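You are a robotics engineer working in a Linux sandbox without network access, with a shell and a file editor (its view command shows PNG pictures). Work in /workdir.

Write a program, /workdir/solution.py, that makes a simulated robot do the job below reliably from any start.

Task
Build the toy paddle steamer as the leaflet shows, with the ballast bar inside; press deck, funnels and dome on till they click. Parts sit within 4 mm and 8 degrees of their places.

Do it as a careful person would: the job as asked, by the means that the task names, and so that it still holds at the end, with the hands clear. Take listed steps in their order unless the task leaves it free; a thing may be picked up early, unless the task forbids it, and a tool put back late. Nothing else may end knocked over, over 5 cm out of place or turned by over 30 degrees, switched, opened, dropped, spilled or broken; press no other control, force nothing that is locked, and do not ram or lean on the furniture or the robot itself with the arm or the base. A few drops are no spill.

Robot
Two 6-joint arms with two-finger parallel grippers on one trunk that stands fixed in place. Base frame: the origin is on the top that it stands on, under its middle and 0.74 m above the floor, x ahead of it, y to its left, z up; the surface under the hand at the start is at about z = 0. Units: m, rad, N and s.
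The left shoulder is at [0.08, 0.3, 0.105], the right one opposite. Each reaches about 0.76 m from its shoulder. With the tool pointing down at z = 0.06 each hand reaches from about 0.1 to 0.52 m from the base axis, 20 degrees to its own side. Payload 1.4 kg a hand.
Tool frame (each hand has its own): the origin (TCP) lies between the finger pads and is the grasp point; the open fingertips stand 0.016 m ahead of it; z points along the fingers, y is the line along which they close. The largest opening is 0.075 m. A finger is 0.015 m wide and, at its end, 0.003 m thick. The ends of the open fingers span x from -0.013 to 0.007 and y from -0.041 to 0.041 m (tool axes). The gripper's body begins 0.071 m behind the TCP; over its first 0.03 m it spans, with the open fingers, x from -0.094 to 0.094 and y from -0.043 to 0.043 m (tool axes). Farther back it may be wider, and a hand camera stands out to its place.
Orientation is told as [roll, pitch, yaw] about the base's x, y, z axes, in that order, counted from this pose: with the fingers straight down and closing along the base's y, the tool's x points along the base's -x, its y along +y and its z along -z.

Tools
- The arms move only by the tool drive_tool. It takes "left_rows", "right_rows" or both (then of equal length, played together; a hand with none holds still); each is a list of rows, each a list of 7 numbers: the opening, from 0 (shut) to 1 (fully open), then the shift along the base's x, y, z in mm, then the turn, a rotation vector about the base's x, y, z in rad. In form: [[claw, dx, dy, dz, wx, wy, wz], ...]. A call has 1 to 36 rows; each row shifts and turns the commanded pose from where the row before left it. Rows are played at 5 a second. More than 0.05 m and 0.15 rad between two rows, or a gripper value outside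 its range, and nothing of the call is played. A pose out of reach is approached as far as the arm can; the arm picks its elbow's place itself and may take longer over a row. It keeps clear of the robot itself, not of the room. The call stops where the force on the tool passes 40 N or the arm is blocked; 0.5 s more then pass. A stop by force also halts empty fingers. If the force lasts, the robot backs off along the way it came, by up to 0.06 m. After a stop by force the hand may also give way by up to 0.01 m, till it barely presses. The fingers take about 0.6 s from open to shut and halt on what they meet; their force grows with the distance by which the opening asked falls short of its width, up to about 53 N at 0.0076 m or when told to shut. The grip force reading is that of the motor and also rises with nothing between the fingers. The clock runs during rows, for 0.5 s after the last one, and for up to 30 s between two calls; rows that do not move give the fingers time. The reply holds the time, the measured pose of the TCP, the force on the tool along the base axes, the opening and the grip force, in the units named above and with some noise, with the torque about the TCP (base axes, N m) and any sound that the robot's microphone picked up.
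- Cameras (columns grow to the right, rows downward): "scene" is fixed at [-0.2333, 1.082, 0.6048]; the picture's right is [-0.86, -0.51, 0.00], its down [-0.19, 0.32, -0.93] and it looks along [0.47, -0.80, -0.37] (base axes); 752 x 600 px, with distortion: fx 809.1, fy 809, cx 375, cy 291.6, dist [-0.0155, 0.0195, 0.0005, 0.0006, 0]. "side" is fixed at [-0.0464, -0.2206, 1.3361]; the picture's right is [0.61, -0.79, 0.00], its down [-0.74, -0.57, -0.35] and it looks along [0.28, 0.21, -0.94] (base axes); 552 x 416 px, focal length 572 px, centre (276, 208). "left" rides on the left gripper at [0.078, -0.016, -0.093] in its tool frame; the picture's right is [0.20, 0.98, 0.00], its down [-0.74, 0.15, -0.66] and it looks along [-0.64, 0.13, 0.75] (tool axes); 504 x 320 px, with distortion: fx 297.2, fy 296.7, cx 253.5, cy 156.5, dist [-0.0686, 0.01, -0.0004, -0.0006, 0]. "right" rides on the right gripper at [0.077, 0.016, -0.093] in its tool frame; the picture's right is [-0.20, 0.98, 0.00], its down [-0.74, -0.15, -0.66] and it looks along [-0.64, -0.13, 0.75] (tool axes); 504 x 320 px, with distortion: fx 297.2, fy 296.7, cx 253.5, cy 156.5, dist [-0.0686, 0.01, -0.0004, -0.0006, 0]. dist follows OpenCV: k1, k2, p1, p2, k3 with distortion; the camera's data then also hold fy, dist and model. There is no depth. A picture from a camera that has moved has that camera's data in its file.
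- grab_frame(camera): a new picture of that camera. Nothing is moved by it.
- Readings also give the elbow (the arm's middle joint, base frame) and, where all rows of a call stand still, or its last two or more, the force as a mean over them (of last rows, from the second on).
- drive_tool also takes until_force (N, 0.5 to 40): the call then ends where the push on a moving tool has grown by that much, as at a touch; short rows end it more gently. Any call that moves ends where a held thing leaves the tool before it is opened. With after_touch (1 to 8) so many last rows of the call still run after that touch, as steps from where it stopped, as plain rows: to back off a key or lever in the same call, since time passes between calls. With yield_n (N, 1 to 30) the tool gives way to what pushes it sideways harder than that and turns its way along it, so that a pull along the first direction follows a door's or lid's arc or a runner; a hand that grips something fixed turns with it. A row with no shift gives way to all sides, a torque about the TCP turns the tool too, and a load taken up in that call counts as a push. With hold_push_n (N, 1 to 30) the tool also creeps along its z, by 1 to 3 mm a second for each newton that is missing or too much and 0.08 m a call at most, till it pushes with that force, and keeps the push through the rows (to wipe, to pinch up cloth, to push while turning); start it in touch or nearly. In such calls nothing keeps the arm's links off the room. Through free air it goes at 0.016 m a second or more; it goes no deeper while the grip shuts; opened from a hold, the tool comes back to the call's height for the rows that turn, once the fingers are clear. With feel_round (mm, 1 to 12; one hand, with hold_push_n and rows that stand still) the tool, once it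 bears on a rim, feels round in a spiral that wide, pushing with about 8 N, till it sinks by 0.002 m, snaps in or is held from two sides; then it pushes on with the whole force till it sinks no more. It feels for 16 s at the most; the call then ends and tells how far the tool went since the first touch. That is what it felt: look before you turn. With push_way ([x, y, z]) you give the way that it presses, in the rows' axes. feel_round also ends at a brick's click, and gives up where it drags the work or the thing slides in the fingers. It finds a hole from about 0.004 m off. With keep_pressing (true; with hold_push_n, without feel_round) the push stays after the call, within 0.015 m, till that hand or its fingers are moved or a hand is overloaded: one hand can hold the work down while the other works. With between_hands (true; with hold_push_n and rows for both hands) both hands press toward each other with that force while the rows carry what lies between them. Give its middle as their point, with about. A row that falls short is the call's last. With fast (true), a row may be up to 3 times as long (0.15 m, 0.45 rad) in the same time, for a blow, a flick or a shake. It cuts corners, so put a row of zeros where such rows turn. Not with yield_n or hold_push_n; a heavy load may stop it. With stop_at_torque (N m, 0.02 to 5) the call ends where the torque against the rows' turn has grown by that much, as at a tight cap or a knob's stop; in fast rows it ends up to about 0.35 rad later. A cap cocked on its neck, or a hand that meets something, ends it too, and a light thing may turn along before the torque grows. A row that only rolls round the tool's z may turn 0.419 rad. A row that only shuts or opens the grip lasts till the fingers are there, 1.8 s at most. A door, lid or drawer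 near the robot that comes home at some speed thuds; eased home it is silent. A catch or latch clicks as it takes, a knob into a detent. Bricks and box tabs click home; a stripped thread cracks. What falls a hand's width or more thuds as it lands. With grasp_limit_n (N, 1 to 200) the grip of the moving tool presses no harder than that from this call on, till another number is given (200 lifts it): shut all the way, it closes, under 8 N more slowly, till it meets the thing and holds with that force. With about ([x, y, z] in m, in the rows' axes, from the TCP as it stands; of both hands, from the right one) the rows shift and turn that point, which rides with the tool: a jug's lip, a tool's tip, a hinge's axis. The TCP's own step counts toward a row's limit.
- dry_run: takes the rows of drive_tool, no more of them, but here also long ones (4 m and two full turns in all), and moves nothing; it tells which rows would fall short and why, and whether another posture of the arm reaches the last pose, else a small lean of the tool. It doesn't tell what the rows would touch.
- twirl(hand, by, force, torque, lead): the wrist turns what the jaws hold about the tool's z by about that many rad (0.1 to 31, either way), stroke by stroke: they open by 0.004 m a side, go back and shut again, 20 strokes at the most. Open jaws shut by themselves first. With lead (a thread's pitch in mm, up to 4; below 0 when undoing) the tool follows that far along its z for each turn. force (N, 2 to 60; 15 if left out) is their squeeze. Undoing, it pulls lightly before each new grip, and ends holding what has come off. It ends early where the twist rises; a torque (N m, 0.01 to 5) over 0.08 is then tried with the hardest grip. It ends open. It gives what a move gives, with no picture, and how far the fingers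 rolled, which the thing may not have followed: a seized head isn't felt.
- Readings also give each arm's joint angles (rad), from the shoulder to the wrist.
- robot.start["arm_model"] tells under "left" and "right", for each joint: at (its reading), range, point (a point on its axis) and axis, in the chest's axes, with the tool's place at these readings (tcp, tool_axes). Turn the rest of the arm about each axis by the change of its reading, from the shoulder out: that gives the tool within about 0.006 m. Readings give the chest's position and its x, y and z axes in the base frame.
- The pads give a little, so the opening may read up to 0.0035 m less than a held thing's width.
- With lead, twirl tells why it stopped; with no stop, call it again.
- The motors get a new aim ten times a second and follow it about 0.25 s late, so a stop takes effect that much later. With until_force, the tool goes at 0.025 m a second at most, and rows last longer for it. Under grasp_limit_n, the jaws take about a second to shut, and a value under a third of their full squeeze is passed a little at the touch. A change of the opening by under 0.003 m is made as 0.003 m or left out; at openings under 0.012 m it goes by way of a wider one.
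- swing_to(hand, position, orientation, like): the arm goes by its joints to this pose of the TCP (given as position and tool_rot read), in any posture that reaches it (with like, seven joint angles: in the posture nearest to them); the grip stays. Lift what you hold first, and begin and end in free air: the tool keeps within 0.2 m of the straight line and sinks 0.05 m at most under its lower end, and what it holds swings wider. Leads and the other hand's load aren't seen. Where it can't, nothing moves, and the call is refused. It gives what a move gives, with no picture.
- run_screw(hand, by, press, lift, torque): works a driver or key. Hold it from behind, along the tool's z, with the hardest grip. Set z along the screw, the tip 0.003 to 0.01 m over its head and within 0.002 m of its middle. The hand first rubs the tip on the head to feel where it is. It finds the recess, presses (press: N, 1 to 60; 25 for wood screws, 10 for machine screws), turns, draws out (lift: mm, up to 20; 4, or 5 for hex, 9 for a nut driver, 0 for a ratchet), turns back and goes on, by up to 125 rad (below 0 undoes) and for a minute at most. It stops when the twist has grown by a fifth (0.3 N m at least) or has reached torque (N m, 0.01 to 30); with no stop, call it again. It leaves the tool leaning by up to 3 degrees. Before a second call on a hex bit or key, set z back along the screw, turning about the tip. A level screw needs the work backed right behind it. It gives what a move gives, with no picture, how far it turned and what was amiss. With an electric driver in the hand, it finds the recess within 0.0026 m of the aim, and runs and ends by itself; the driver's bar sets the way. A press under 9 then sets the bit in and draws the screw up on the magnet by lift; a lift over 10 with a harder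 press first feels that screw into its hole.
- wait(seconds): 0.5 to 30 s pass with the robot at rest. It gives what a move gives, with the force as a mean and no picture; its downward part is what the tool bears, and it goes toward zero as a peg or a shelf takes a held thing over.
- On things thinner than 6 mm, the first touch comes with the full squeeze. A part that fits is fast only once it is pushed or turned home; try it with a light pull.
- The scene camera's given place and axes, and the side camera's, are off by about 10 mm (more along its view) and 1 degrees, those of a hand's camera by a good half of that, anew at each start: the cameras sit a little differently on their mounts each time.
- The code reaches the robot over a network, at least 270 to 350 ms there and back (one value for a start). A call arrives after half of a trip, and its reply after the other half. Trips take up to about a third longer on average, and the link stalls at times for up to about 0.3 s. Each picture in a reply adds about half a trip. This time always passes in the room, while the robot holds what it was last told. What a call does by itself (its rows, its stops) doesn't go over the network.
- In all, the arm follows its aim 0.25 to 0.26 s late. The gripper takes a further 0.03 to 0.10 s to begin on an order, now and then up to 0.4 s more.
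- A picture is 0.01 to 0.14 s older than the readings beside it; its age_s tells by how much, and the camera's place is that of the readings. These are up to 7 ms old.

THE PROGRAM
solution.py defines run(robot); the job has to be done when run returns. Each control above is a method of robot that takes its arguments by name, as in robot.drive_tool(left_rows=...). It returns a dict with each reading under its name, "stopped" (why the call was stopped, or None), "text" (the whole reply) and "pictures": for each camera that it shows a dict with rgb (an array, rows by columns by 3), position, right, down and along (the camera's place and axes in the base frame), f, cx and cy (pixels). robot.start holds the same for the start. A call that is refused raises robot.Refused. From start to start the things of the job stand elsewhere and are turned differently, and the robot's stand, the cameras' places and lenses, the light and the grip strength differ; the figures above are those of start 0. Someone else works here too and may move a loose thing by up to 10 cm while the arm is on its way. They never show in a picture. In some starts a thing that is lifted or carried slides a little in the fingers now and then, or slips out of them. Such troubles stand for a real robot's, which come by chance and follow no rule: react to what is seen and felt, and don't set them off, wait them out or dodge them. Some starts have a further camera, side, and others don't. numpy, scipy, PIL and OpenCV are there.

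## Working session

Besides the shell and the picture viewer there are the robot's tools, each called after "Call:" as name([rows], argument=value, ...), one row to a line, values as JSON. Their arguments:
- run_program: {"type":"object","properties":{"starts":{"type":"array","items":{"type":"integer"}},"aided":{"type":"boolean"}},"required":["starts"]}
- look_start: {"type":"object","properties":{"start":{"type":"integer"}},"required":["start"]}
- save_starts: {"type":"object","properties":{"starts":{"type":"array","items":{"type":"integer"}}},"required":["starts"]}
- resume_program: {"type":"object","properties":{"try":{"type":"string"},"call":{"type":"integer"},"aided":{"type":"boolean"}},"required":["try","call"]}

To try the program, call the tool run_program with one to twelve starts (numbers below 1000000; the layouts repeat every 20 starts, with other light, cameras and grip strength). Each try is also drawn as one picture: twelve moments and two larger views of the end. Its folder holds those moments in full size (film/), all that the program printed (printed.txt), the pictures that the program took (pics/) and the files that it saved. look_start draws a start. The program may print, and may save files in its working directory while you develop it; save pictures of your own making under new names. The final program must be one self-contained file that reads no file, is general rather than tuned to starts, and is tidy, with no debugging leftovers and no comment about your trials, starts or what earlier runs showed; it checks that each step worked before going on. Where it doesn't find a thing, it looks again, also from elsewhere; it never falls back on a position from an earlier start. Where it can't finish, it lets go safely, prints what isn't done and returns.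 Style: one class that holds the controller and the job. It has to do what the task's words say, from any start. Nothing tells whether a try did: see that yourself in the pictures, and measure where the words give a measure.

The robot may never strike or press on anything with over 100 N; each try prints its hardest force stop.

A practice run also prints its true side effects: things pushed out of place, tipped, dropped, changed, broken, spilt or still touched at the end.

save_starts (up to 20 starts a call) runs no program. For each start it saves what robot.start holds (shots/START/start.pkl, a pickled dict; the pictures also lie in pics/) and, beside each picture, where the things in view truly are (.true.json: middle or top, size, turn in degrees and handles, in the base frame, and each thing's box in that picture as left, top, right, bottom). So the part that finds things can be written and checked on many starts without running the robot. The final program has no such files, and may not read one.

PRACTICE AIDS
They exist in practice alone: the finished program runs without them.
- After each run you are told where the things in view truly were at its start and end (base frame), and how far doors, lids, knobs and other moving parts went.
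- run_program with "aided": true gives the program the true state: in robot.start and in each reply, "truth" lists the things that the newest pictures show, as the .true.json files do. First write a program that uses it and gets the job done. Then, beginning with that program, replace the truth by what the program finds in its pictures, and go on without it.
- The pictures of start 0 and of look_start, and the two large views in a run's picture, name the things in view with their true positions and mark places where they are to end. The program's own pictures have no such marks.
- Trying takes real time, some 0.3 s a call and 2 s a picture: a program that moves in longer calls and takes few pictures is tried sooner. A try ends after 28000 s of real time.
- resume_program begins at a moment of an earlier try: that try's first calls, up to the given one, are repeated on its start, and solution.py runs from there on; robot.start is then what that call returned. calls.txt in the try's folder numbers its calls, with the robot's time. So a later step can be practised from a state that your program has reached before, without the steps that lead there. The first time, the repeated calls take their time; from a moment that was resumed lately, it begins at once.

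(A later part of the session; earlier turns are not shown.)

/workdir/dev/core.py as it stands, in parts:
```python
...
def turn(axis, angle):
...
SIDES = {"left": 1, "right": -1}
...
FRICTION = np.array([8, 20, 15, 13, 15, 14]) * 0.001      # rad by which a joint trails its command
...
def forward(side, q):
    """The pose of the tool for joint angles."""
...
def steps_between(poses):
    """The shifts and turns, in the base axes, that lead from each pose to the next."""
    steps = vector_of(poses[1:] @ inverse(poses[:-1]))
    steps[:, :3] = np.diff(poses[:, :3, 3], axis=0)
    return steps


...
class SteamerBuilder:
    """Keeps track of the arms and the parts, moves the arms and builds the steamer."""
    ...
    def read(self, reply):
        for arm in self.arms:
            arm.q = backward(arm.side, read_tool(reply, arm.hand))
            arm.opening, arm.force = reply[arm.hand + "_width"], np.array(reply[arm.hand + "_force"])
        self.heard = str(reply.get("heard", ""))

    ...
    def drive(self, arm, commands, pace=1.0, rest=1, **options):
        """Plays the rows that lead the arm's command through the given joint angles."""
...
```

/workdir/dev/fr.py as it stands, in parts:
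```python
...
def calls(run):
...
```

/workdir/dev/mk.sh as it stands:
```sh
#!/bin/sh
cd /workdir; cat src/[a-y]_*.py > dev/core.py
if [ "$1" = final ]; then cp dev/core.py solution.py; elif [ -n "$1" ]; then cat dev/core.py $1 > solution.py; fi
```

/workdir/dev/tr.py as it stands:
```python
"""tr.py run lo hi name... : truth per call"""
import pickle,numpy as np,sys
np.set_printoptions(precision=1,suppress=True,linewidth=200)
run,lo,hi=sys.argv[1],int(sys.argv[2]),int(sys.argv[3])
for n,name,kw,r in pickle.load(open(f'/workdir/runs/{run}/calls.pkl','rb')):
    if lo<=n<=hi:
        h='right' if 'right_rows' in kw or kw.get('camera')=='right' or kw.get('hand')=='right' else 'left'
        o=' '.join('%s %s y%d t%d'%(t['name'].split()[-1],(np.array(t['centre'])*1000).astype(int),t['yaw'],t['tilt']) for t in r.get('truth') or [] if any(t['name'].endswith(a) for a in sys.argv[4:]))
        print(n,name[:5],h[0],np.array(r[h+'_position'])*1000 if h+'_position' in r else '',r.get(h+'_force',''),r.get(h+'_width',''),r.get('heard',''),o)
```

```bash
cd /workdir; sed -n '/pick_up paddle/,/#136x3/p' runs/015_start26/log.txt | cut -c1-150; cd dev; python3 tr.py 015_start26 98 120 hull wheel | cut -c1-150
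```

```text
 > pick_up paddle wheel #89 t=254
  look left #92 hull:0.75/6/261 bar:0.89/0/33 wheel:0.71/1/108 deck:0.94/1/142 barrel:0.75/5/42
  glide left #93 miss [  1.3   0.6   4.1  -5.8 -21.   -5.3] F[ 0.   2.6 -3.5] w75.0
  glide left #94 miss [-1.1  0.8 -1.8 10.3 10.9  2.4] F[1.4 0.8 3.2] w75.0
  look left #95 hull:0.75/2/192 bar:0.88/0/18 wheel:0.63/1/119 deck:0.94/0/148 barrel:0.62/0/47
  line_up left 0.001 #99x4 miss [ 0.8  0.2 -0.2 11.5  1.5 -2.3]
  set_opening left 0 #100 F[-2.3  4.5  0.5] w51.2 g28
  glide left #101 miss [ 0.7  1.1  0.3 -4.7 -0.6  6.2] F[ 0.8  0.4 -3.7] w51.2
 > insert left #101 t=286
  > carry left hull #101 t=286
  look left #103 hull:0.69/9/208 bar:0.69/2/37 wheel:0.72/1/92 barrel:0.75/3/74 funnel:0.79/3/61 | inhand [-0.1 -0.1  0.4] [-0.4  0.  -2.7] off [-1.  
  line_up left #108x5 miss [-7.9  8.9  5.7 35.2 26.7 -2.8]
  look left #109 !hull:0.38/7/185 !bar:0.40/3/40 wheel:0.67/1/97 barrel:0.77/3/73 funnel:0.79/3/56 | inhand [-0.1 -0.1  0.4] [ 0.6  0.  -2.8] off [-9.
  line_up left #114x5 miss [-7.6  9.9  3.8 41.1 31.7  1.2]
  look left #115 !hull:0.37/5/176 !bar:0.28/17/38 wheel:0.64/0/89 barrel:0.75/0/73 funnel:0.77/1/59 | inhand [-0.1 -0.1  0.3] [-0.3  0.  -1.9] off [-1
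  line_up left #120x5 miss [-9.7 10.6  0.2 46.6 38.1 -1. ]
  look left #121 !hull:0.20/4/188 !bar:0.03/0/37 wheel:0.64/0/99 barrel:0.77/1/73 funnel:0.79/1/65 | inhand [-0.1 -0.1  0.3] [ 1.3  0.  -2.9] off [-11
  line_up left #126x5 miss [-9.3  9.3  2.5 35.  32.3  3.4]
  look left #127 !hull:0.12/2/207 !bar:0.01/0/36 wheel:0.67/1/95 barrel:0.78/1/74 funnel:0.80/1/65 | inhand [-0.1 -0.1  0.3] [ 3.1  0.  -2.4] off [ -8
  line_up left #132x5 miss [-10.3   8.4   0.2  36.1  46.2   3.7]
  look left #133 !hull:0.12/2/197 !bar:0.02/0/37 wheel:0.64/1/97 barrel:0.78/0/69 funnel:0.78/1/63 | inhand [-0.1 -0.1  0.2] [ 3.2  0.  -2.7] off [ -8
   drive left #134 [282.1 121.8  86.6] F[-2.   1.2 15.6] w51.2
   drive left #135 [283.  121.7  85.9] F[ 0.4  0.3 18.3] w51.2
   drive left #136 [283.  121.7  85.7] F[ 0.5 -0.5 22.3] w51.5
  lower left #136x3 False off [-11.8 -10.3  16.4] truth [279. 121.  60.] y-90 t15 hull [302.  -9.  69.] y-82 t20 es
98 drive l [230.4 197.3  69.3] [-0.3, 0.8, -2.9] 0.075  wheel [220 179  36] y-90 t11 hull [293 -19  37] y-89 t0
99 drive l [230.8 198.4  67.5] [-1.6, 2.5, -2.2] 0.075  wheel [220 179  36] y-90 t11 hull [293 -19  37] y-89 t0
100 drive l [231.2 198.9  67.6] [-2.3, 4.5, 0.5] 0.0512  wheel [221 180  36] y-90 t11 hull [293 -19  37] y-89 t0
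101 drive l [231.4 199.4  92.7] [0.8, 0.4, -3.7] 0.0512  wheel [221 180  62] y-90 t11 hull [293 -19  37] y-89 t0
102 drive l [297.2 131.6 107.6] [0.8, 0.8, 5.2] 0.0512  wheel [285 112  77] y-89 t12 hull [293 -19  37] y-89 t0
103 grab_ l     wheel [285 112  77] y-89 t12 hull [293 -19  37] y-89 t0
104 drive l [296.6 137.4 102.8] [3.4, -2.7, 12.5] 0.0512  wheel [285 118  72] y-89 t13 hull [293 -14  50] y-89 t8
105 drive l [295.7 137.1 101.9] [3.0, -1.6, 12.6] 0.0512  wheel [285 119  71] y-89 t12 hull [293 -14  51] y-89 t8
106 drive l [295.  139.2  99.8] [4.7, -0.8, 12.0] 0.0512  wheel [285 121  69] y-89 t13 hull [293 -11  58] y-89 t12
107 drive l [294.6 139.9  99.2] [3.8, 0.9, 12.9] 0.0512  wheel [284 122  68] y-89 t13 hull [293 -10  60] y-88 t14
108 drive l [294.7 138.9 100.3] [1.8, 1.3, 12.9] 0.0512  wheel [284 121  69] y-89 t13 hull [294 -12  56] y-88 t12
109 grab_ l     wheel [284 121  69] y-89 t13 hull [294 -12  56] y-88 t11
110 drive l [294.2 138.3 100.9] [1.5, 1.8, 13.4] 0.0512  wheel [284 120  69] y-89 t12 hull [294 -13  54] y-88 t10
111 drive l [293.9 138.3 100.7] [2.3, 1.5, 12.2] 0.0512  wheel [283 120  69] y-89 t13 hull [295 -13  55] y-87 t11
112 drive l [293.5 138.6  99.7] [2.0, 2.7, 13.2] 0.0512  wheel [283 121  68] y-89 t13 hull [295 -12  57] y-87 t12
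113 drive l [293.5 139.   99. ] [1.5, 2.5, 12.3] 0.0512  wheel [283 121  67] y-89 t13 hull [296 -11  60] y-87 t14
114 drive l [293.3 139.1  98.7] [0.7, 3.4, 11.9] 0.0512  wheel [283 121  67] y-89 t13 hull [296 -11  60] y-86 t14
115 grab_ l     wheel [283 121  67] y-89 t13 hull [296 -11  61] y-86 t14
116 drive l [292.7 139.5  97.8] [2.9, 2.2, 11.9] 0.0512  wheel [282 122  66] y-89 t13 hull [297 -10  62] y-86 t15
117 drive l [292.3 139.3  97.5] [3.7, 1.4, 12.3] 0.0512  wheel [282 122  66] y-89 t13 hull [298 -10  63] y-85 t16
118 drive l [291.8 138.   97.7] [2.4, 1.1, 12.5] 0.0512  wheel [281 120  66] y-90 t14 hull [298 -11  62] y-85 t15
119 drive l [292.1 140.4  95.7] [1.5, -0.1, 10.8] 0.0512  wheel [281 122  64] y-89 t13 hull [299  -8  67] y-84 t18
120 drive l [291.  139.7  95.4] [3.1, 2.0, 10.7] 0.0512  wheel [280 122  63] y-89 t14 hull [299  -8  67] y-84 t19
```

```bash
cd /workdir; sed -n '/pick_up barrel/,/mount cabin/p' runs/015_start0/log.txt | sed -E 's/hull:.*(barrel:[^ ]*).*\|/\1/' | cut -c1-130 | head -48; sed -n '/pick_up mast/,/#716/p' runs/015_start0/log.txt | sed -E 's/ (bar|wheel|deck|lifebu|barrel|cabin|roof|funnel|wheelh|dome):[^ ]*//g' | cut -c1-150
```

```text
 > pick_up barrel #289 t=678
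  look right #291 barrel:0.68/0/95 dome:0.92/1/88
  glide right #292 miss [ 0.8 -0.2  3.7 -0.1 -8.6 -1.1] F[7.2 0.6 1. ] w49.9
  glide right #293 miss [ 0.8 -0.3 -0.4  3.3  6.  -8.6] F[ 0.2 -0.1  2.2] w46.1
  look right #294 barrel:0.68/0/130 dome:0.93/1/82
  line_up right 0.001 #298x4 miss [-0.1 -0.4  1.1 -3.9 -2.6 -5.3]
  set_opening right 0 #299 F[6.4 0.3 0.2] w19.9 g30
  glide right #300 miss [ 0.4 -0.4  2.8 -3.1  1.8  1.2] F[-0.4  0.5 -3.6] w19.9
 > insert right #300 t=707
  > carry right deck #300 t=707
  look right #302 barrel:0.66/3/102 inhand [-0.3 -0.3 -0.8] [-3.3  5.5  0. ] off [-0.2 -1.4 30.9] 13
  line_up right #303 miss [ 0.  -0.3 -2.  -7.   4.8 -0.1]
  look right #304 barrel:0.57/2/101 inhand [-0.2 -0.2 -0.8] [-4.1 10.5  0. ] off [-0.2 -0.4 16.7] 9
   drive right #305 [344.3  11.5  78.6] F[-0.6 -0.4  5. ] w19.9
   drive right #306 [344.2  11.7  78.2] F[-5.1 -6.5  5.3] w19.9
   drive right #307 [344.   11.4  77.9] F[-4.9 -5.7  7.3] w19.9
  lower right #307x3 False off [ 0.1 -1.3 10.3] truth [345.  12.  74.] y82 t1 hull [347.  81.  37.] y-90 t0
  glide right #308 miss [ 0.9 -1.4  5.4 -1.5 -2.6 -1.9] F[-1.4 -1.2 -2.5] w19.9
  look right #309 barrel:0.67/5/100 inhand [-0.4 -0.3 -1.3] [-3.5 23.2  0. ] off [ 1.1 -1.2 28.5] 13
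  line_up right #311x2 miss [-0.5  0.2 -0.8  9.2  2.9  0.5]
  look right #312 barrel:0.54/4/106 inhand [-0.5 -0.2 -1.1] [-4.9 21.   0. ] off [ 1.4  0.9 17.7] 18
  line_up right #314x2 miss [ 0.2 -0.2  1.6 -0.2  0.4  2.8]
  look right #315 barrel:0.56/4/101 inhand [-0.5 -0.2 -1. ] [-5.1 20.2  0. ] off [-0.3 -0.1 19.7] 14
   drive right #316 [343.6  11.8  78.2] F[-3.8 -3.5  3.3] w19.9
   drive right #317 [343.5  11.7  78. ] F[-3.9 -4.7  4.7] w19.9
   drive right #318 [343.5  12.   77.8] F[-4.6 -4.9  6.7] w19.9
  lower right #318x3 False off [ 0.1 -1.9 10.4] truth [345.  12.  74.] y82 t1 hull [347.  81.  37.] y-90 t0
  glide right #319 miss [ 1.8 -0.5  0.9  0.9 -4.2  1.8] F[ 0.6  2.7 -3. ] w19.9
  look right #320 barrel:0.65/4/103 inhand [-0.4 -0.2 -1.2] [-3.7 20.7  0. ] off [-0.2 -0.9 23.3] 6
  line_up right #321 miss [ 0.5  0.1 -0.3 -2.5 -0.   7.7]
  look right #322 barrel:0.53/3/106 inhand [-0.5 -0.2 -0.9] [-4.4 19.8  0. ] off [ 0.   0.2 18.2] 13
   drive right #323 [345.4  10.2  78.2] F[-3.5 -2.2  3.1] w19.9
   drive right #324 [345.2  10.3  77.8] F[-6.  -5.7  5. ] w19.9
   drive right #325 [345.5  10.1  77.8] F[-6.9 -5.5  5.5] w19.9
  lower right #325x3 False off [ 2.   0.2 10.2] truth [346.  11.  74.] y82 t1 hull [347.  81.  37.] y-90 t0
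  glide right #326 miss [ 0.5  0.   0.7 -3.3  0.4 -1. ] F[ 0.   1.  -3.9] w19.9
  look right #327 barrel:0.67/3/104 inhand [-0.4 -0.2 -1.1] [-2.7 21.3  0. ] off [ 1.6  0.3 23. ] 14
  line_up right #330x3 miss [-0.   0.5  3.4  1.2 -1.3 -2.7]
  look right #331 barrel:0.63/3/104 inhand [-0.4 -0.2 -1. ] [-1.7 18.9  0. ] off [ 1.4  1.9 22. ] 15
  line_up right #334x3 miss [-0.3  0.4  0.8  1.1 -3.2 -0.8]
  look right #335 barrel:0.56/3/103 inhand [-0.4 -0.2 -0.9] [-4. 22.  0.] off [-0.5 -0.3 19. ] 20
   drive right #336 [344.7  12.6  73. ] F[-4.5 -5.  -2.7] w19.9
   glide right #337 miss [ 0.1  0.2  3.1  3.  -1.1  1.1] F[2.8 1.6 7.5] w19.9
  lower right #337x2 True off [-0.6 -0.7 -0.9] truth [346.  13.  62.] y81 t1 hull [347.  81.  37.] y-90 t0
 look right #338 barrel:0.64/9/97 inhand [ 0.1 -0.  -0.9] [-3.8 64.8  0. ] off [-0.7 -0.5 -0.5] 42
 > let_go right #338 t=784
  set_opening right 0.0299 #340 F[-0.1  0.4  0.2] w30.0 g0
  glide right #341 miss [ 0.2  0.3  2.9  2.7 -5.9  1.3] F[-6.  -7.1 -4.3] w30.0
 > pick_up mast #659 t=1517
  look right #661 hull:0.74/3/173 mast:0.69/8/68
  glide right #662 miss [-0.4 -0.6 -3.1 -6.8  7.4 -1.3] F[-1.4 -5.3 -1.6] w40.8
  glide right #663 miss [-1.2  0.9 -4.7 -6.2  7.3  5.5] F[0.4 2.8 2.2] w40.8
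  look right #664 hull:0.67/4/232 mast:0.76/4/98
  line_up right 0.001 #668x4 miss [-0.  -0.3  1.  -0.   0.9  1.1]
  set_opening right 0 #669 F[ 2.3  4.1 -0.3] w14.9 g26
  glide right #670 miss [-0.6 -0.6  0.2  2.2 -2.3 -0.4] F[-0.5  0.5 -3.3] w14.9
 > insert right #670 t=1541
  > carry right hull #670 t=1541
  look right #672 hull:0.77/1/219 mast:0.61/5/67 | inhand [1.2 0.  0.7] [ 7.5 23.9  2.7] off [ 8.2 -3.4 41.6] 201
  line_up right #674x2 miss [-0.5  0.5 -0.8  2.7 -3.7  2. ]
  look right #675 hull:0.78/1/241 mast:0.60/5/65 | inhand [ 1.1 -0.   0.7] [ 8.5 23.7  3.1] off [ 4.  -0.7 23.5] 221
  line_up right #678x3 miss [ 0.2  0.3 -0.6  0.2 -2.  -0.1]
  look right #679 hull:0.75/1/214 !wheel:0.51/0/16 mast:0.60/5/68 | inhand [1.2 0.  0.7] [ 6.8 27.2  2.5] off [ 6.7  1.4 23.3] 211
  line_up right #684x5 miss [-0.6 -0.9  0.1 -5.   5.8 -4. ]
  look right #685 hull:0.75/1/237 mast:0.55/5/65 | inhand [1.1 0.  0.7] [ 8.3 25.6  3.1] off [ 4.2 -2.2 23.8] 213
  line_up right #686 miss [-0.1 -0.1  0.6  1.2  1.9 -4.1]
  look right #687 hull:0.76/2/238 mast:0.60/5/70 | inhand [ 1.1 -0.   0.7] [ 7.7 27.4  2.8] off [ 5.6 -0.1 24.8] 215
   drive right #688 [348.4 -33.1 132.3] F[-2.9 -5.8 -0.6] w14.9
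   drive right #689 [348.5 -32.8 132. ] F[-2.  -4.1  1.8] w14.9
   drive right #690 [348.8 -32.9 132.1] F[-5.1 -6.9  2. ] w14.9
  lower right #690x3 False off [ 2.3  3.9 18.2] truth [352. -34. 105.] y-91 t3 hull [347.  81.  37.] y-90 t0
  glide right #691 miss [  1.    1.4  -0.8  25.4 -18.4   2.2] F[ 0.3  1.5 -3.2] w14.9
  look right #692 hull:0.87/4/257 mast:0.59/7/73 | inhand [1.3 0.1 1. ] [ 3.6 39.2  1.3] off [-0.4  5.9 29.8] 34
  line_up right #695x3 miss [-0.4 -0.1  0.5  1.2  1.6  1.6]
  look right #696 hull:0.75/2/235 mast:0.53/0/69 | inhand [0.2 0.  0.1] [-0.2  5.9 -0. ] off [ 6.3 -1.  23.8] 208
  line_up right #700x4 miss [-0.   0.5  0.2  1.8  1.4  2.5]
  look right #701 hull:0.77/3/219 mast:0.53/0/66 | inhand [0.2 0.  0.1] [-0.4  6.7 -0.1] off [ 4.9  0.4 25.2] 218
   drive right #702 [345.9 -32.1 131.4] F[-4.5 -8.3 -1.5] w14.9
   drive right #703 [345.4 -31.1 131.2] F[-3.9 -7.6  0.7] w14.9
   drive right #704 [346.2 -31.2 130.4] F[-4.7 -6.2  3.6] w14.9
  lower right #704x3 False off [ 0.4  0.9 16.2] truth [348. -31. 104.] y-91 t1 hull [348.  81.  37.] y-90 t0
  glide right #705 miss [  0.6   1.   -0.9  18.4 -14.1  -1.3] F[ 0.6  2.  -2. ] w14.9
  look right #706 hull:0.84/3/272 mast:0.58/0/72 | inhand [0.2 0.  0.1] [-0.4  6.  -0.1] off [-2.5  1.9 27.9] 10
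  line_up right #710x4 miss [ 0.6 -0.2  0.4  0.8 -7.6  6.4]
  look right #711 hull:0.77/1/224 mast:0.60/0/72 | inhand [0.2 0.  0.1] [-0.2  3.8 -0.1] off [ 8.1  1.9 24.1] 212
  line_up right #712 miss [ 0.2 -0.3  1.6  2.5 -1.3  6.1]
  look right #713 hull:0.78/1/244 mast:0.55/0/69 | inhand [0.1 0.  0.1] [-0.8  4.9 -0.2] off [ 5.5  0.  25.7] 217
   drive right #714 [345.6 -31.8 132.3] F[-4.5 -9.1 -3.1] w14.9
   drive right #715 [345.7 -31.6 131.9] F[-3.  -7.9 -0.7] w14.9
   drive right #716 [345.5 -30.6 132.2] F[-2.  -3.5  4.6] w14.9
```

```bash
cd /workdir/dev; cat fr.py | head -40; ls
```

```text
import pickle,sys
from core import *
np.set_printoptions(precision=1,suppress=True,linewidth=200)
def calls(run):
    C=pickle.load(open(f'/workdir/runs/{run}/calls.pkl','rb'))
    import json
    cmd={};q={}
    for n,name,kw,r in C:
        if name=='grab_frame':continue
        for h,s in SIDES.items():
            if h not in cmd:
                S=pickle.load(open(sorted(__import__('glob').glob(f'/workdir/runs/{run}/snap/[mcp]*_*.pkl'),key=lambda f:int(f.split('_')[-1][:-4]))[0],'rb'))
                n0=min(int(f.split('_')[-1][:-4]) for f in __import__('glob').glob(f'/workdir/runs/{run}/snap/[mcp]*_*.pkl'))
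                a=S['arms'][h=='right'];cmd[h]=forward(s,a['command']);q[h]=a['q']
            if n<=n0:continue
            qn=backward(s,read_tool(r,h))
            if name=='swing_to' and kw['hand']==h:cmd[h]=read_tool({h+'_position':kw['position'],h+'_tool_rot':kw['orientation']},h)
            if h+'_rows' in kw:
                path=[backward(s,cmd[h])]
                for row in kw[h+'_rows']:
                    p=cmd[h][:3,3]+np.array(row[1:4])/1000;cmd[h]=motion([0,0,0,*row[4:]])@cmd[h];cmd[h][:3,3]=p;path.append(backward(s,cmd[h]))
                yield n,h,np.array(path),q[h],qn,r
            q[h]=qn
if __name__=='__main__':
    for n,h,path,q0,q1,r in calls(sys.argv[1]):
        if int(sys.argv[2])<=n<=int(sys.argv[3]):print(n,h[0],'%2d'%(len(path)-1),'moved',' '.join('%6.1f'%x for x in (q1-q0)*1000),'| lead',' '.join('%6.1f'%x for x in (path[-1]-q1)*1000))
__pycache__
ba.pkl
ba.py
ba0.pkl
ba2.py
baview.py
boot.pkl
boot.py
cal0.py
cal1.py
cal2.py
cal3.py
cal4.py
core.py
d1.py
d2.py
d3.py
d4.py
d5.py
drv.py
ed.py
fing.pkl
fing0.py
fing1.py
fr.py
fr2.py
fr3.py
fr4.py
fr5.py
fr6.py
fr7.py
fr8.py
gt.py
gt21.pkl
gt23.pkl
gt26.pkl
gt27.pkl
gt29.pkl
gt30.pkl
gt31.pkl
gt33.pkl
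gt34.pkl
gt37.pkl
k1.pkl
k1.py
k2.py
k3.py
k4.py
kin.py
kin0.py
lay.py
lay2.py
lk.py
mk.sh
mkr.sh
mod0.py
mont.py
p1.py
rec.py
show.py
sv.py
t1.py
t2.py
t3.py
t4.py
t5.py
tail.py
tail_cal.py
tail_fr.py
tail_ins.py
tr.py
vis0.py
viz.py
```

```bash
cd /workdir/dev; export OMP_NUM_THREADS=1; python3 fr.py 015_start0 301 337; python3 fr.py 015_start0 674 690
```

```text
301 r 18 moved  674.9  162.4 -420.4  236.6  -23.5  149.2 | lead    3.9  -34.7   27.1  -21.8   -7.4   12.7
303 r  9 moved    5.6   -8.6   69.1  -70.8   15.4    5.1 | lead    6.4  -37.7   21.0  -19.5   18.1    7.4
305 r 20 moved    0.9   16.2    2.3   -0.2   -0.5    1.0 | lead    5.6   38.8   16.1  -14.6   18.7    6.5
306 r  4 moved    0.7    4.2   -5.3    4.4    1.4   -1.3 | lead    4.9   47.1   21.5  -19.1   17.3    7.8
307 r  4 moved   -0.3    0.2    0.8    0.9   -0.4    1.7 | lead    5.1   59.6   20.3  -19.9   17.7    6.0
308 r  6 moved   -6.7   -6.7  -65.3   67.4    2.9   -2.8 | lead   -1.6  -27.6   -5.0   -2.1   14.8  -16.2
310 r  9 moved    5.5   -9.3   52.8  -59.9   15.5    0.8 | lead    7.2  -38.4   26.6  -22.8   14.9  -17.2
311 r  6 moved   -1.7  -10.0   21.0  -17.6  -13.0   -1.3 | lead    8.7  -30.5    9.2   -7.9   -9.6  -15.8
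313 r  6 moved    3.3   13.8  -32.1   27.5    0.2   -1.7 | lead    9.8   14.6   -6.4    1.9   -9.8  -14.3
314 r  6 moved    2.2   -6.2    9.8   -9.1    3.1    0.0 | lead    9.3  -34.5   24.1  -21.3   17.1  -14.2
316 r 21 moved    2.1   18.1   13.2   -7.7    0.5    0.4 | lead    7.3   36.3    9.7  -10.9   16.6  -14.5
317 r  4 moved   -0.4    1.7   -1.8    1.8   -1.4   -1.4 | lead    7.6   46.9   11.7  -12.7   18.0  -13.2
318 r  4 moved    0.6    2.9   -3.5    2.8    0.6    0.6 | lead    7.0   56.6   15.0  -15.4   17.4  -13.9
319 r  6 moved   -7.2   -3.7  -51.5   48.4    2.2   -5.3 | lead   -1.4  -30.9   -9.9    8.8   14.8  -13.9
321 r  8 moved   -0.6  -16.2   46.7  -49.3    2.5    0.0 | lead   -7.7  -38.9   26.8  -20.9   12.3  -13.8
323 r 20 moved   -1.8   11.8   15.8   -9.3   -0.4    0.5 | lead   -5.6   39.1    8.6   -8.7   12.7  -14.4
324 r  4 moved   -0.1    2.6   -2.3    2.5   -1.5   -0.0 | lead   -5.4   49.2   10.6  -11.1   14.2  -14.2
325 r  4 moved   -1.2    7.0  -10.4    9.0   -2.1   -3.1 | lead   -4.2   54.9   20.7  -20.0   16.3  -11.2
326 r  6 moved   -1.6   -0.3  -56.2   55.9    2.2    0.3 | lead   -6.7  -36.8   -5.1    1.2   14.2  -19.4
328 r  9 moved    5.9  -26.1   61.8  -60.0   -0.2   10.5 | lead    7.0  -37.5   22.9  -21.8   14.4   11.2
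329 r  6 moved   -4.7   -1.0    2.6   -8.7   -0.5    2.3 | lead   -4.8  -35.8   20.3  -14.3   14.9    9.1
330 r  6 moved    3.6   -1.2  -14.9   17.4    1.8   -0.5 | lead    7.3  -34.8   -3.4   -1.2   13.1    9.5
332 r  6 moved    1.7   -1.1   19.1  -17.0   -5.3   -0.1 | lead   10.8  -33.6   17.8  -14.4  -11.4    9.5
333 r  6 moved    4.2   -1.2    4.9   -2.1    2.8    0.1 | lead    8.3  -32.4  -19.4    9.3   16.9    9.4
334 r  6 moved    0.8   -1.0   -8.2    3.3    1.2    0.6 | lead    7.6  -31.4  -16.5    8.6   15.7    8.8
336 r 21 moved    1.4   39.6   -3.3    0.7    1.8    2.0 | lead    6.3   22.3  -10.6    6.5   13.9    6.9
337 r  6 moved   -0.0    0.3   25.7  -29.4   -1.4   -1.1 | lead    6.3   20.5   27.7  -22.4   15.3    8.0
674 r  6 moved   -5.7   -2.0    7.1   -6.3   -0.8   -5.8 | lead  -10.7   17.8  -24.3   20.4  -21.9  -16.5
676 r  6 moved   -5.3    0.8   -9.5   12.6   -6.8    0.6 | lead   -7.3   17.1  -23.0   16.8  -15.1  -16.9
677 r  6 moved    2.3    4.8   -8.6    5.5   -1.4   -0.2 | lead    4.4   17.5  -16.0   10.7   22.5  -16.7
678 r  6 moved    0.4    1.7    7.9   -8.3    7.9   -0.7 | lead    3.9   14.8   14.4  -12.2   17.8  -16.2
680 r  6 moved    5.0   -0.6    5.0   -3.7    4.0    0.4 | lead    3.6   15.6   10.7  -10.5   12.5  -16.4
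681 r  6 moved   -1.4    0.5   -1.6    3.7  -12.9   -0.8 | lead    5.1   15.0  -21.6   16.0  -14.8  -15.6
682 r  6 moved    1.1   -0.2   -3.6    7.5    9.6    0.1 | lead    2.9   15.1  -19.3    8.3   15.3  -15.9
683 r  6 moved    0.8   -0.9   -1.1   -9.4   -7.2   -0.0 | lead    2.2   15.9  -18.1  -10.8  -14.1  -15.8
684 r  6 moved   -2.3    2.2   -5.1   12.6    2.5    0.9 | lead   -7.6   13.8  -13.3    5.1   18.3  -16.9
686 r  6 moved   -5.4   -0.5   -1.5   -1.7    0.8    0.8 | lead   -7.1   14.5   17.8  -16.0   19.5  -17.6
688 r 34 moved   58.8  229.9 -265.5  240.6  123.3   57.2 | lead    3.3   26.2   -7.0    1.0    6.0    3.9
689 r  4 moved    0.8    2.3   -1.2    0.5    2.7    0.4 | lead    2.7   37.4   -5.8    0.5    3.2    3.7
690 r  4 moved    2.1    8.1   -7.8    9.0    9.4   -0.6 | lead    0.4   43.0    1.8   -8.4   -6.2    4.1
```

```bash
cd /workdir/dev; export OMP_NUM_THREADS=1; cat > m1.py <<'EOF'
from fr import *
def jac6(s,q):
    T=forward(s,q);M=forward(s,q+1e-6*np.eye(6))
    return np.array([steps_between(np.array([T,m]))[0] for m in M]).T/1e-6
if __name__=='__main__':
  for run in ['015_start0','015_start21','015_start23']:
    D={'left':[],'right':[]}
    for n,h,path,q0,q1,r in calls(run):
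        tau=jac6(SIDES[h],q1).T@np.r_[r[h+'_force'],r[h+'_moment']]
        D[h].append((path[-1]-q1,tau))
    for h,d in D.items():
        if len(d)<30:continue
        L,T=map(np.array,zip(*d));A=np.c_[L,np.ones(len(L))]
        K=np.linalg.lstsq(A,-T,rcond=None)[0]
        print(run,h,len(L));print(K.T.round(1));print('res',(A@K+T).std(0)*1000,'mNm of',T.std(0)*1000)
EOF
python3 m1.py; head -12 fr4.py fr5.py fr6.py | cut -c1-200
```

```text
015_start0 left 247
[[ 35.3  -1.2   0.7   1.4  -3.2   3.4  -0.1]
 [ -8.3  19.3  55.5  -7.5 -10.2  -2.4   0.1]
 [-10.3 -21.6  89.1  -3.2  -7.4  -3.    0.1]
 [ -5.9 -33.7  45.6   3.9  -0.2  -1.5   0. ]
 [-17.3  -0.3  -1.4   1.2   6.2  -0.6  -0. ]
 [  2.   -2.    2.3  -1.4   1.9   3.9   0. ]]
res [330.1 559.4 659.4 392.5 148.2 161.5] mNm of [ 409.1 1968.9 2176.4 1220.8  230.7  198.4]
015_start0 right 260
[[ 44.4   7.9  -7.6  -1.5  -6.    3.1   0.1]
 [ 10.4  10.6  62.9  19.2  -1.3   6.6   0.2]
 [ 14.9 -27.6  81.6  23.3  -6.4   9.1   0.2]
 [ 11.1 -38.5  45.8  15.6  -3.5   6.1   0. ]
 [-12.9  -1.1  -1.1   1.4   5.2  -2.4   0. ]
 [ -4.4  -2.5   4.5  -0.5   2.3   4.2   0. ]]
res [ 528.5  783.8 1072.4  780.4  148.9  242.8] mNm of [ 643.3 1400.8 1991.8 1588.8  188.2  277.1]
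015_start21 left 137
[[ 31.2  -2.8   4.   -4.5   1.1   0.3  -0.1]
 [ -4.   16.5  45.6   2.7   3.8   0.6   0.1]
 [  5.  -18.2  81.9   6.2   2.    0.5   0.1]
 [ -1.7 -29.1  39.7  10.1   2.3  -1.4   0. ]
 [-20.6  -0.8  -0.    1.    4.5  -2.8   0. ]
 [  3.2  -0.7   0.4  -0.1   0.7   6.6  -0. ]]
res [276.6 487.5 680.7 469.6 164.6 158.3] mNm of [ 402.8 1064.2 1720.8  944.   228.   181. ]
015_start23 left 80
[[ 46.5   7.9 -13.5  -3.7  -1.7  -2.3  -0.1]
 [-15.6  14.7  56.4   6.7   5.4   2.6  -0.1]
 [-30.2 -28.2  97.1  12.3   8.1   6.9   0. ]
 [-17.4 -33.5  49.9  10.1   4.8   3.6  -0. ]
 [-18.4  -5.    2.3   1.5   6.3  -4.5   0.1]
 [  3.5   5.6  -7.2  -2.4  -0.7   4.8  -0. ]]
res [260.2 299.2 434.7 280.3 115.8  59.4] mNm of [ 430.4 1291.1 1966.7 1126.3  200.4  165.3]
==> fr4.py <==
from fr import *
run,lo,hi=sys.argv[1],int(sys.argv[2]),int(sys.argv[3])
for n,h,path,q0,q1,r in calls(run):
    if lo<=n<=hi:
        t=[t for t in r['truth'] if t['name']=='ballast bar'][0]
        print(n,'moved',' '.join('%6.1f'%x for x in (q1-q0)*1000),'| lead',' '.join('%6.1f'%x for x in (path[-1]-q1)*1000),'| true-read',(np.array(t['centre'])-r[h+'_position'])*1000)
print(q1, tool_jacobian(1,q1)*1000)

==> fr5.py <==
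from fr import *
for run,lo in [('011_start26',68),('011_start23',70)]:
    A=[];Y=[];Q=[];M=[]
    for n,h,path,q0,q1,r in calls(run):
        if lo<=n and path[-1][1]-q1[1]<0.028:
            t=[t for t in r['truth'] if t['name']=='ballast bar'][0]
            A.append(np.clip((path[-1]-q1)/FRICTION,-1,1));Y.append((np.array(t['centre'])-r[h+'_position'])*1000);Q.append(q1);M.append(q1-q0)
    A,Y,Q,M=map(np.array,(A,Y,Q,M));Q=(Q-Q.mean(0))*100;M=M*100
    print(run,len(A),'sd',Y.std(0))
    np.set_printoptions(precision=2)
    for nm,F in [('lead',A),('q',Q),('moved',M),('both',np.c_[A,Q])]:
        F=np.c_[F,np.ones(len(F))];c=np.linalg.lstsq(F,Y,rcond=None)[0];print(nm,'res',(Y-F@c).std(0));print(c.T)

==> fr6.py <==
from lk import *
np.set_printoptions(precision=1,suppress=True,linewidth=200)
run=sys.argv[1];N=sorted(int(f.split('_')[-1][:-4]) for f in glob.glob(f'../runs/{run}/snap/look_*'));N=[n for n in N if n>=int(sys.argv[2])]
b=state(run,f'look_{N[-1]}');st=b.state.copy();H=b.pose_of(b.hull);arm=b.arms[b.S['hand']=='right'];print('backlash',(BACKLASH+st[arm.backlash])*1000)
for n in N:
    b,v=look(run,n);arm=v.arm
    T=inverse(v.camera)@b.pose_of(b.hull);f=match(v,b.hull.shape,T,leeway(b.hull,H,np.array([1,1,1,10,10,10])*.001),b.scene(v,b.hull))
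    tool=H@inverse(f.pose)@inverse(arm.camera.local@motion(st[arm.camera.slot]))
    q=backward(arm.side,inverse(motion(st[arm.slot]))@tool)-st[arm.offset]-st[arm.play]
    pred=motion(st[arm.slot])@forward(arm.side,arm.q+st[arm.offset]+st[arm.play])
    print(n,' '.join('%6.1f'%x for x in (q-arm.q)*1000),'| lead',' '.join('%6.1f'%x for x in (arm.command-arm.q)*1000),'| tool',' '.join('%5.1f'%x for x in steps_between(np.array([pred,tool]))[0]*1000
```

```bash
cd /workdir/dev; export OMP_NUM_THREADS=1; cat > m2.py <<'EOF'
from m1 import *
for run in ['015_start0','015_start21']:
    D={'left':[],'right':[]}
    for n,h,path,q0,q1,r in calls(run):
        J=jac6(SIDES[h],q1)
        D[h].append((path[-1]-q1,np.linalg.inv(J.T),np.r_[r[h+'_force'],r[h+'_moment']],J))
    for h,d in D.items():
        if len(d)<30:continue
        L,G,W,J=map(np.array,zip(*d));F=W[:,:3].ravel()
        A=np.concatenate([G[:,:3]*L[:,None],G[:,:3]],2).reshape(-1,12);k=np.linalg.lstsq(A,-F,rcond=None)[0]
        print(run,h,len(L),'diag',k,'res',(A@k+F).std().round(2),'of',F.std().round(2))
        M=(np.concatenate([G[:,3:]*L[:,None],G[:,3:]],2)@k);print('  moment pred sd',M.std(0)*1000,'read sd',W[:,3:].std(0)*1000,'corr',[np.corrcoef(-M[:,i],W[:,3+i])[0,1].round(2) for i in range(3)])
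        X=np.c_[(J@L[...,None])[...,0],np.ones(len(L))];K=np.linalg.lstsq(X,-W,rcond=None)[0];print(K.T.round(1),'res',(X@K+W).std(0)*100)
EOF
python3 m2.py
```

```text
015_start0 left 247 diag [31.5 39.4 38.5 12.6 11.5  1.1  0.2 -0.  -0.  -0.1 -0.  -0.2] res 1.78 of 4.59
  moment pred sd [ 825.9 1317.6  347. ] read sd [79.4 94.3 62.4] corr [np.float64(0.47), np.float64(0.54), np.float64(0.14)]
[[1124.4 -356.8  352.5   66.9  245.2  -11.3   -0.2]
 [-328.5  669.9 -237.1 -115.4 -102.   -23.9    0.3]
 [ 414.8 -215.4  632.4   78.9  138.7   18.1   -0.4]
 [   1.9    0.8    4.3    3.5    0.5    0.1    0. ]
 [   5.2   -6.3   10.    -0.1    5.2   -0.1   -0. ]
 [  -4.1   -9.6   -0.4    1.3   -1.2    4.6    0. ]] res [265.2 190.  207.9   5.    5.8   3.3]
015_start0 right 260 diag [ 30.7  27.4  20.4 -15.3  -3.4   4.2   0.4   0.3   0.3   0.1   0.2  -0.3] res 2.68 of 4.47
  moment pred sd [1027.9  754.4  561.9] read sd [78.9 81.4 71.7] corr [np.float64(0.15), np.float64(-0.05), np.float64(0.23)]
[[ 925.4  304.1   51.7  -58.6  120.4   27.9   -0.2]
 [ 594.1  956.7   42.3 -150.6   70.    -2.5   -0.1]
 [ 589.1  467.1  297.7  -77.    74.8    4.4   -0.4]
 [  -5.5   -3.8   -7.6    3.8   -0.8    0.2   -0. ]
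 [   1.2   -0.2    4.     0.6    3.     0.8   -0. ]
 [   8.8   -6.5   -0.3    1.     1.2    5.3   -0. ]] res [261.5 352.6 233.    5.8   6.7   3.1]
015_start21 left 137 diag [31.2 33.5 36.3  9.6  7.3  7.3 -0.8  0.1  0.2  0.1  0.1  0.7] res 1.42 of 3.32
  moment pred sd [601.4 904.  272.5] read sd [90.  84.3 67.2] corr [np.float64(0.27), np.float64(0.4), np.float64(0.19)]
[[ 953.    -6.1  198.8    8.4  205.5   18.9    0.5]
 [ -67.6  803.1  -68.2 -112.8  -30.5  -26.     0.4]
 [ 340.8  -26.8  504.3   24.4   96.6   10.2   -0.1]
 [   0.3   -0.5    5.3    3.1    0.4    0.2    0. ]
 [   1.8   -1.1    8.4    0.8    3.5    0.5   -0. ]
 [  -1.8   -9.2   -0.3    1.8   -0.8    4.3   -0. ]] res [196.6 187.4 182.5   7.6   7.1   4.5]
```

```bash
cd /workdir/dev; export OMP_NUM_THREADS=1; cat > m3.py <<'EOF'
from m1 import *
f=lambda v:' '.join('%5.1f'%x for x in v)
for n,h,path,q0,q1,r in calls(sys.argv[1]):
    if int(sys.argv[2])<=n<=int(sys.argv[3]):
        s=SIDES[h];R=turn(Z,s*q1[0])[:3,:3];R=block_diag(R,R)
        mv=R@steps_between(forward(s,np.array([q0,q1])))[0]*1000;ld=R@steps_between(forward(s,np.array([q1,path[-1]])))[0]*1000
        W=R@np.r_[r[h+'_force'],r[h+'_moment']]
        print(n,'mv',f(mv),'| ld',f(ld),'| F',f(W*[1,1,1,100,100,100]))
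EOF
python3 m3.py 015_start0 301 337
```

```text
301 mv 109.8 241.6  47.0  17.1 -29.7 526.0 | ld  -0.7   2.8   7.4   8.0 -29.2  -8.5 | F   9.0   0.1   2.1  -6.8   8.9  10.0
303 mv   0.9  -0.2 -14.6 -15.3 -10.2  -0.1 | ld   0.1  -0.4   9.2 -17.6 -36.4  -1.9 | F   8.5  -0.5   1.6   4.0   5.8   9.0
305 mv  -0.8   0.5  -7.1   0.6  18.2  -0.1 | ld  -1.8  -0.8 -20.4 -18.8  40.2  -0.9 | F  -0.7   0.1   5.0  -5.1   3.3   1.0
306 mv   0.1   0.1  -0.4  -1.4   3.3   2.0 | ld  -2.4  -0.9 -25.0 -17.5  49.3  -2.7 | F  -8.2  -1.3   5.3  -2.7  -2.9   3.0
307 mv  -0.4  -0.1  -0.3   0.4   2.0  -2.0 | ld  -2.6  -0.8 -29.7 -17.9  59.9  -0.6 | F  -7.5  -0.9   7.3  -9.8  -3.2   7.0
308 mv  -0.4  -3.3  19.0  -2.9  -4.5  -4.0 | ld   1.0  -3.0  11.9 -15.4 -34.4  14.1 | F  -1.8   0.1  -2.5   7.4  -6.7  -6.0
310 mv   1.9  -0.3 -10.1 -15.5 -16.3   4.3 | ld  -1.5   0.7   8.1 -15.6 -34.0  23.6 | F   9.3  -0.2   2.6   7.5   6.7  -4.0
311 mv  -0.7   1.5  -0.8  13.0  -6.6   0.1 | ld  -1.1   5.4  10.3   8.9 -29.0  25.0 | F   9.2   0.2   2.1 -10.8   4.5  -9.0
313 mv   0.7   1.4   2.6  -0.2   9.2   4.9 | ld  -0.2   5.9  -3.8   9.4  10.3  24.4 | F  -7.6   0.1  -2.8  -8.8  -9.5  -7.0
314 mv  -0.2   0.4  -0.1  -3.1  -5.5   2.1 | ld  -1.3   1.2   7.1 -17.7 -31.3  22.6 | F   9.6  -0.6   2.5   9.1   3.9  -7.0
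316 mv  -1.7   0.8 -10.7  -0.5  23.5   1.7 | ld  -1.9   0.4 -17.6 -16.6  35.4  21.9 | F  -5.2   0.0   3.3  -3.0   4.1 -11.0
317 mv  -0.1   0.1  -0.2   1.4   1.8   1.0 | ld  -2.4   0.3 -22.4 -18.0  46.1  21.0 | F  -6.1  -0.8   4.7  -4.3   1.3  -7.0
318 mv   0.1   0.1  -0.3  -0.6   2.2  -0.0 | ld  -3.1   0.2 -27.1 -17.3  56.5  21.2 | F  -6.7  -0.4   6.7  -5.3   9.0  -6.0
319 mv   0.8  -3.4  14.4  -2.3  -6.7  -1.9 | ld  -0.3  -2.9  14.4 -15.3 -31.7  12.0 | F   2.3   1.6  -3.0   2.3  -4.9 -10.0
321 mv   1.0  -0.7  -5.3  -2.5 -18.9  -0.7 | ld  -1.3  -5.2   8.3 -13.1 -32.5   5.5 | F   9.1   0.5   2.8   5.3   8.7  -5.0
323 mv  -1.7  -0.7  -8.8   0.4  18.2  -2.3 | ld  -1.8  -4.3 -18.3 -12.5  39.4   8.8 | F  -4.1   0.7   3.1   3.9   7.3  -4.0
324 mv  -0.1   0.2  -0.4   1.5   2.8  -0.1 | ld  -2.2  -4.5 -22.9 -13.9  49.1   9.0 | F  -8.3  -0.2   5.0  -8.4  -1.8  -5.0
325 mv   0.1  -0.1  -0.1   2.1   5.7   1.9 | ld  -2.9  -4.4 -27.8 -16.0  55.9   7.3 | F  -8.8   0.6   5.5  -2.5  -7.2  -8.0
326 mv   0.1  -1.1  14.2  -2.1  -0.6  -2.0 | ld   0.3  -5.0  15.6 -14.9 -40.2  12.3 | F   0.7   0.7  -3.9   8.7  -3.8 -10.0
328 mv   0.3   2.4  -5.1   0.3 -24.5  -4.6 | ld   0.4   0.5   8.8 -13.6 -36.7  -4.9 | F   7.9  -0.5   1.9   3.9   8.7   7.0
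329 mv   1.8  -1.9  -0.1   0.6  -7.3  -6.9 | ld  -0.5  -4.6   8.7 -14.4 -30.1 -14.6 | F   9.0   0.2   2.7   9.0   5.4   6.0
330 mv  -0.8   1.2   4.1  -1.8   1.4   4.0 | ld   1.3   0.8  14.6 -12.4 -39.8  -2.9 | F  -0.7  -0.3  -4.1   5.3  -9.0   4.0
332 mv  -0.6   1.6  -4.2   5.3   1.0   2.0 | ld  -0.6   6.4   9.5  12.1 -30.2   2.0 | F   9.3  -0.7   2.4  -6.0   8.2   6.0
333 mv  -0.8   1.3  -0.9  -2.7   1.6   4.0 | ld   2.7   0.6  17.6 -16.1 -42.8  -2.0 | F  -0.7  -0.9  -3.4   8.0  -4.7   8.0
334 mv   1.2   0.1   2.5  -1.2  -5.9   0.1 | ld   2.1   0.5  16.5 -15.0 -39.5  -2.1 | F   2.2   0.0  -2.4  10.2  -8.1  11.0
336 mv  -0.2   0.3 -15.2  -1.7  37.1  -0.6 | ld   0.4   0.3  -6.8 -14.0  18.0  -0.6 | F  -6.7  -0.6  -2.7   8.5   0.3   7.0
337 mv   0.5   0.2  -6.5   1.4  -3.3   1.1 | ld  -2.7   0.0 -15.8 -15.4  25.5  -1.6 | F   3.1  -0.7   7.5  -4.3   1.3   7.0
```

```bash
cd /workdir/dev; export OMP_NUM_THREADS=1; cat tail_fr.py; python3 fr.py 012_start26 64 110 | cut -c1-120
```

```text
def run(robot):
    import pickle
    b = SteamerBuilder(robot)
    L = []
    q0 = backward(1, shift([0.36, 0.25, 0.115]) @ turn(Y, -0.15) @ turn(Z, 0.5) @ FINGERS_DOWN)
    def go(tag, offs, rest=1):
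        rows = {}
        for a in b.arms:
            path = [a.command] + [q0 + np.array(o) * .001 * np.array([1, 1, 1, -1, 1, 1]) for o in offs]
            path += path[-1:] * rest
            rows[a.hand + '_rows'] = [[1.0, *(s[:3] * 1000).tolist(), *s[3:].tolist()] for s in steps_between(forward(a.side, np.array(path)))]
            a.command = path[-1]
        b.read(robot.drive_tool(**rows))
        L.append((tag, b.arms[0].command - q0, [a.q - q0 for a in b.arms]))
    q0 = np.array([0.1, 0.15, 1.45, 1.3, 1.57, 0.3])
    for a in b.arms:
        b.drive(a, [q0])
    o = -40; go('s', [-20, o])
    for step, n, rows in ((1.5, 30, 1), (3, 20, 1), (8, 12, 2), (20, 7, 4)):
        for d in (1, -1):
            for i in range(n):
                go(step, [o + d * step * (k + 1) / rows for k in range(rows)]); o += d * step
    for o in (0, 5, 2, 10, -6, -4, 20, 21):
        go('d', [o + FRICTION * 1000 * a * (-1) ** k for k, a in enumerate(np.linspace(2.0, 0.8, 12))] + [o])
    pickle.dump(L, open('fr.pkl', 'wb'))Traceback (most recent call last):
  File "/workdir/dev/fr.py", line 25, in <module>
    for n,h,path,q0,q1,r in calls(sys.argv[1]):
                            ~~~~~^^^^^^^^^^^^^
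  File "/workdir/dev/fr.py", line 5, in calls
    C=pickle.load(open(f'/workdir/runs/{run}/calls.pkl','rb'))
                  ~~~~^^^^^^^^^^^^^^^^^^^^^^^^^^^^^^^^^^^^^^^
FileNotFoundError: [Errno 2] No such file or directory: '/workdir/runs/012_start26/calls.pkl'
```

```bash
cd /workdir; cat > dev/tail_fr.py <<'EOF'


def run(robot):
    import pickle
    b = SteamerBuilder(robot)
    L = []
    def go(tag, fn, rest=0):
        rows = {}; rec = []
        for a in b.arms:
            path = [a.command] + list(fn(a))
            path += path[-1:] * rest
            poses = forward(a.side, np.array(path)); poses[:, :3, 3] = poses[:, :3, 3].round(4)
            rows[a.hand + '_rows'] = [[1.0, *(s[:3] * 1000).tolist(), *s[3:].tolist()] for s in steps_between(poses)]
            a.command = path[-1]; rec.append([np.array(path), a.q])
        r = robot.drive_tool(**rows); b.read(r)
        L.append((tag, [x + [a.q, a.force, np.array(r[a.hand + '_moment'])] for x, a in zip(rec, b.arms)]))
    q0 = np.array([0.1, 0.45, 1.35, 1.3, 1.57, 0.3]); E = np.eye(6)
    for a in b.arms:
        b.drive(a, [q0])
    for j in (0, 2, 3, 4):
        go(('relax',), lambda a: [a.q])
        for s in (1, -1):
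            go(('pre', j, s), lambda a: [a.q, a.q + s * E[j] * FRICTION * 0.5])
            for i in range(16):
                go(('ramp', j, s), lambda a: [a.command + s * E[j] * 0.002])
    for j in (0, 3, 4):
        for n in (1, 2):
            go(('relax',), lambda a: [a.q])
            for h in np.linspace(1.0, 3.0 if n == 1 else 2.4, 11):
                for s in (1, -1):
                    go(('pulse', j, n, s, h), lambda a: [a.q] + [a.q + s * h * E[j] * FRICTION] * n + [a.q])
    pickle.dump(L, open('fr.pkl', 'wb'))
EOF
sh dev/mk.sh dev/tail_fr.py
```

```text
(no output)
```

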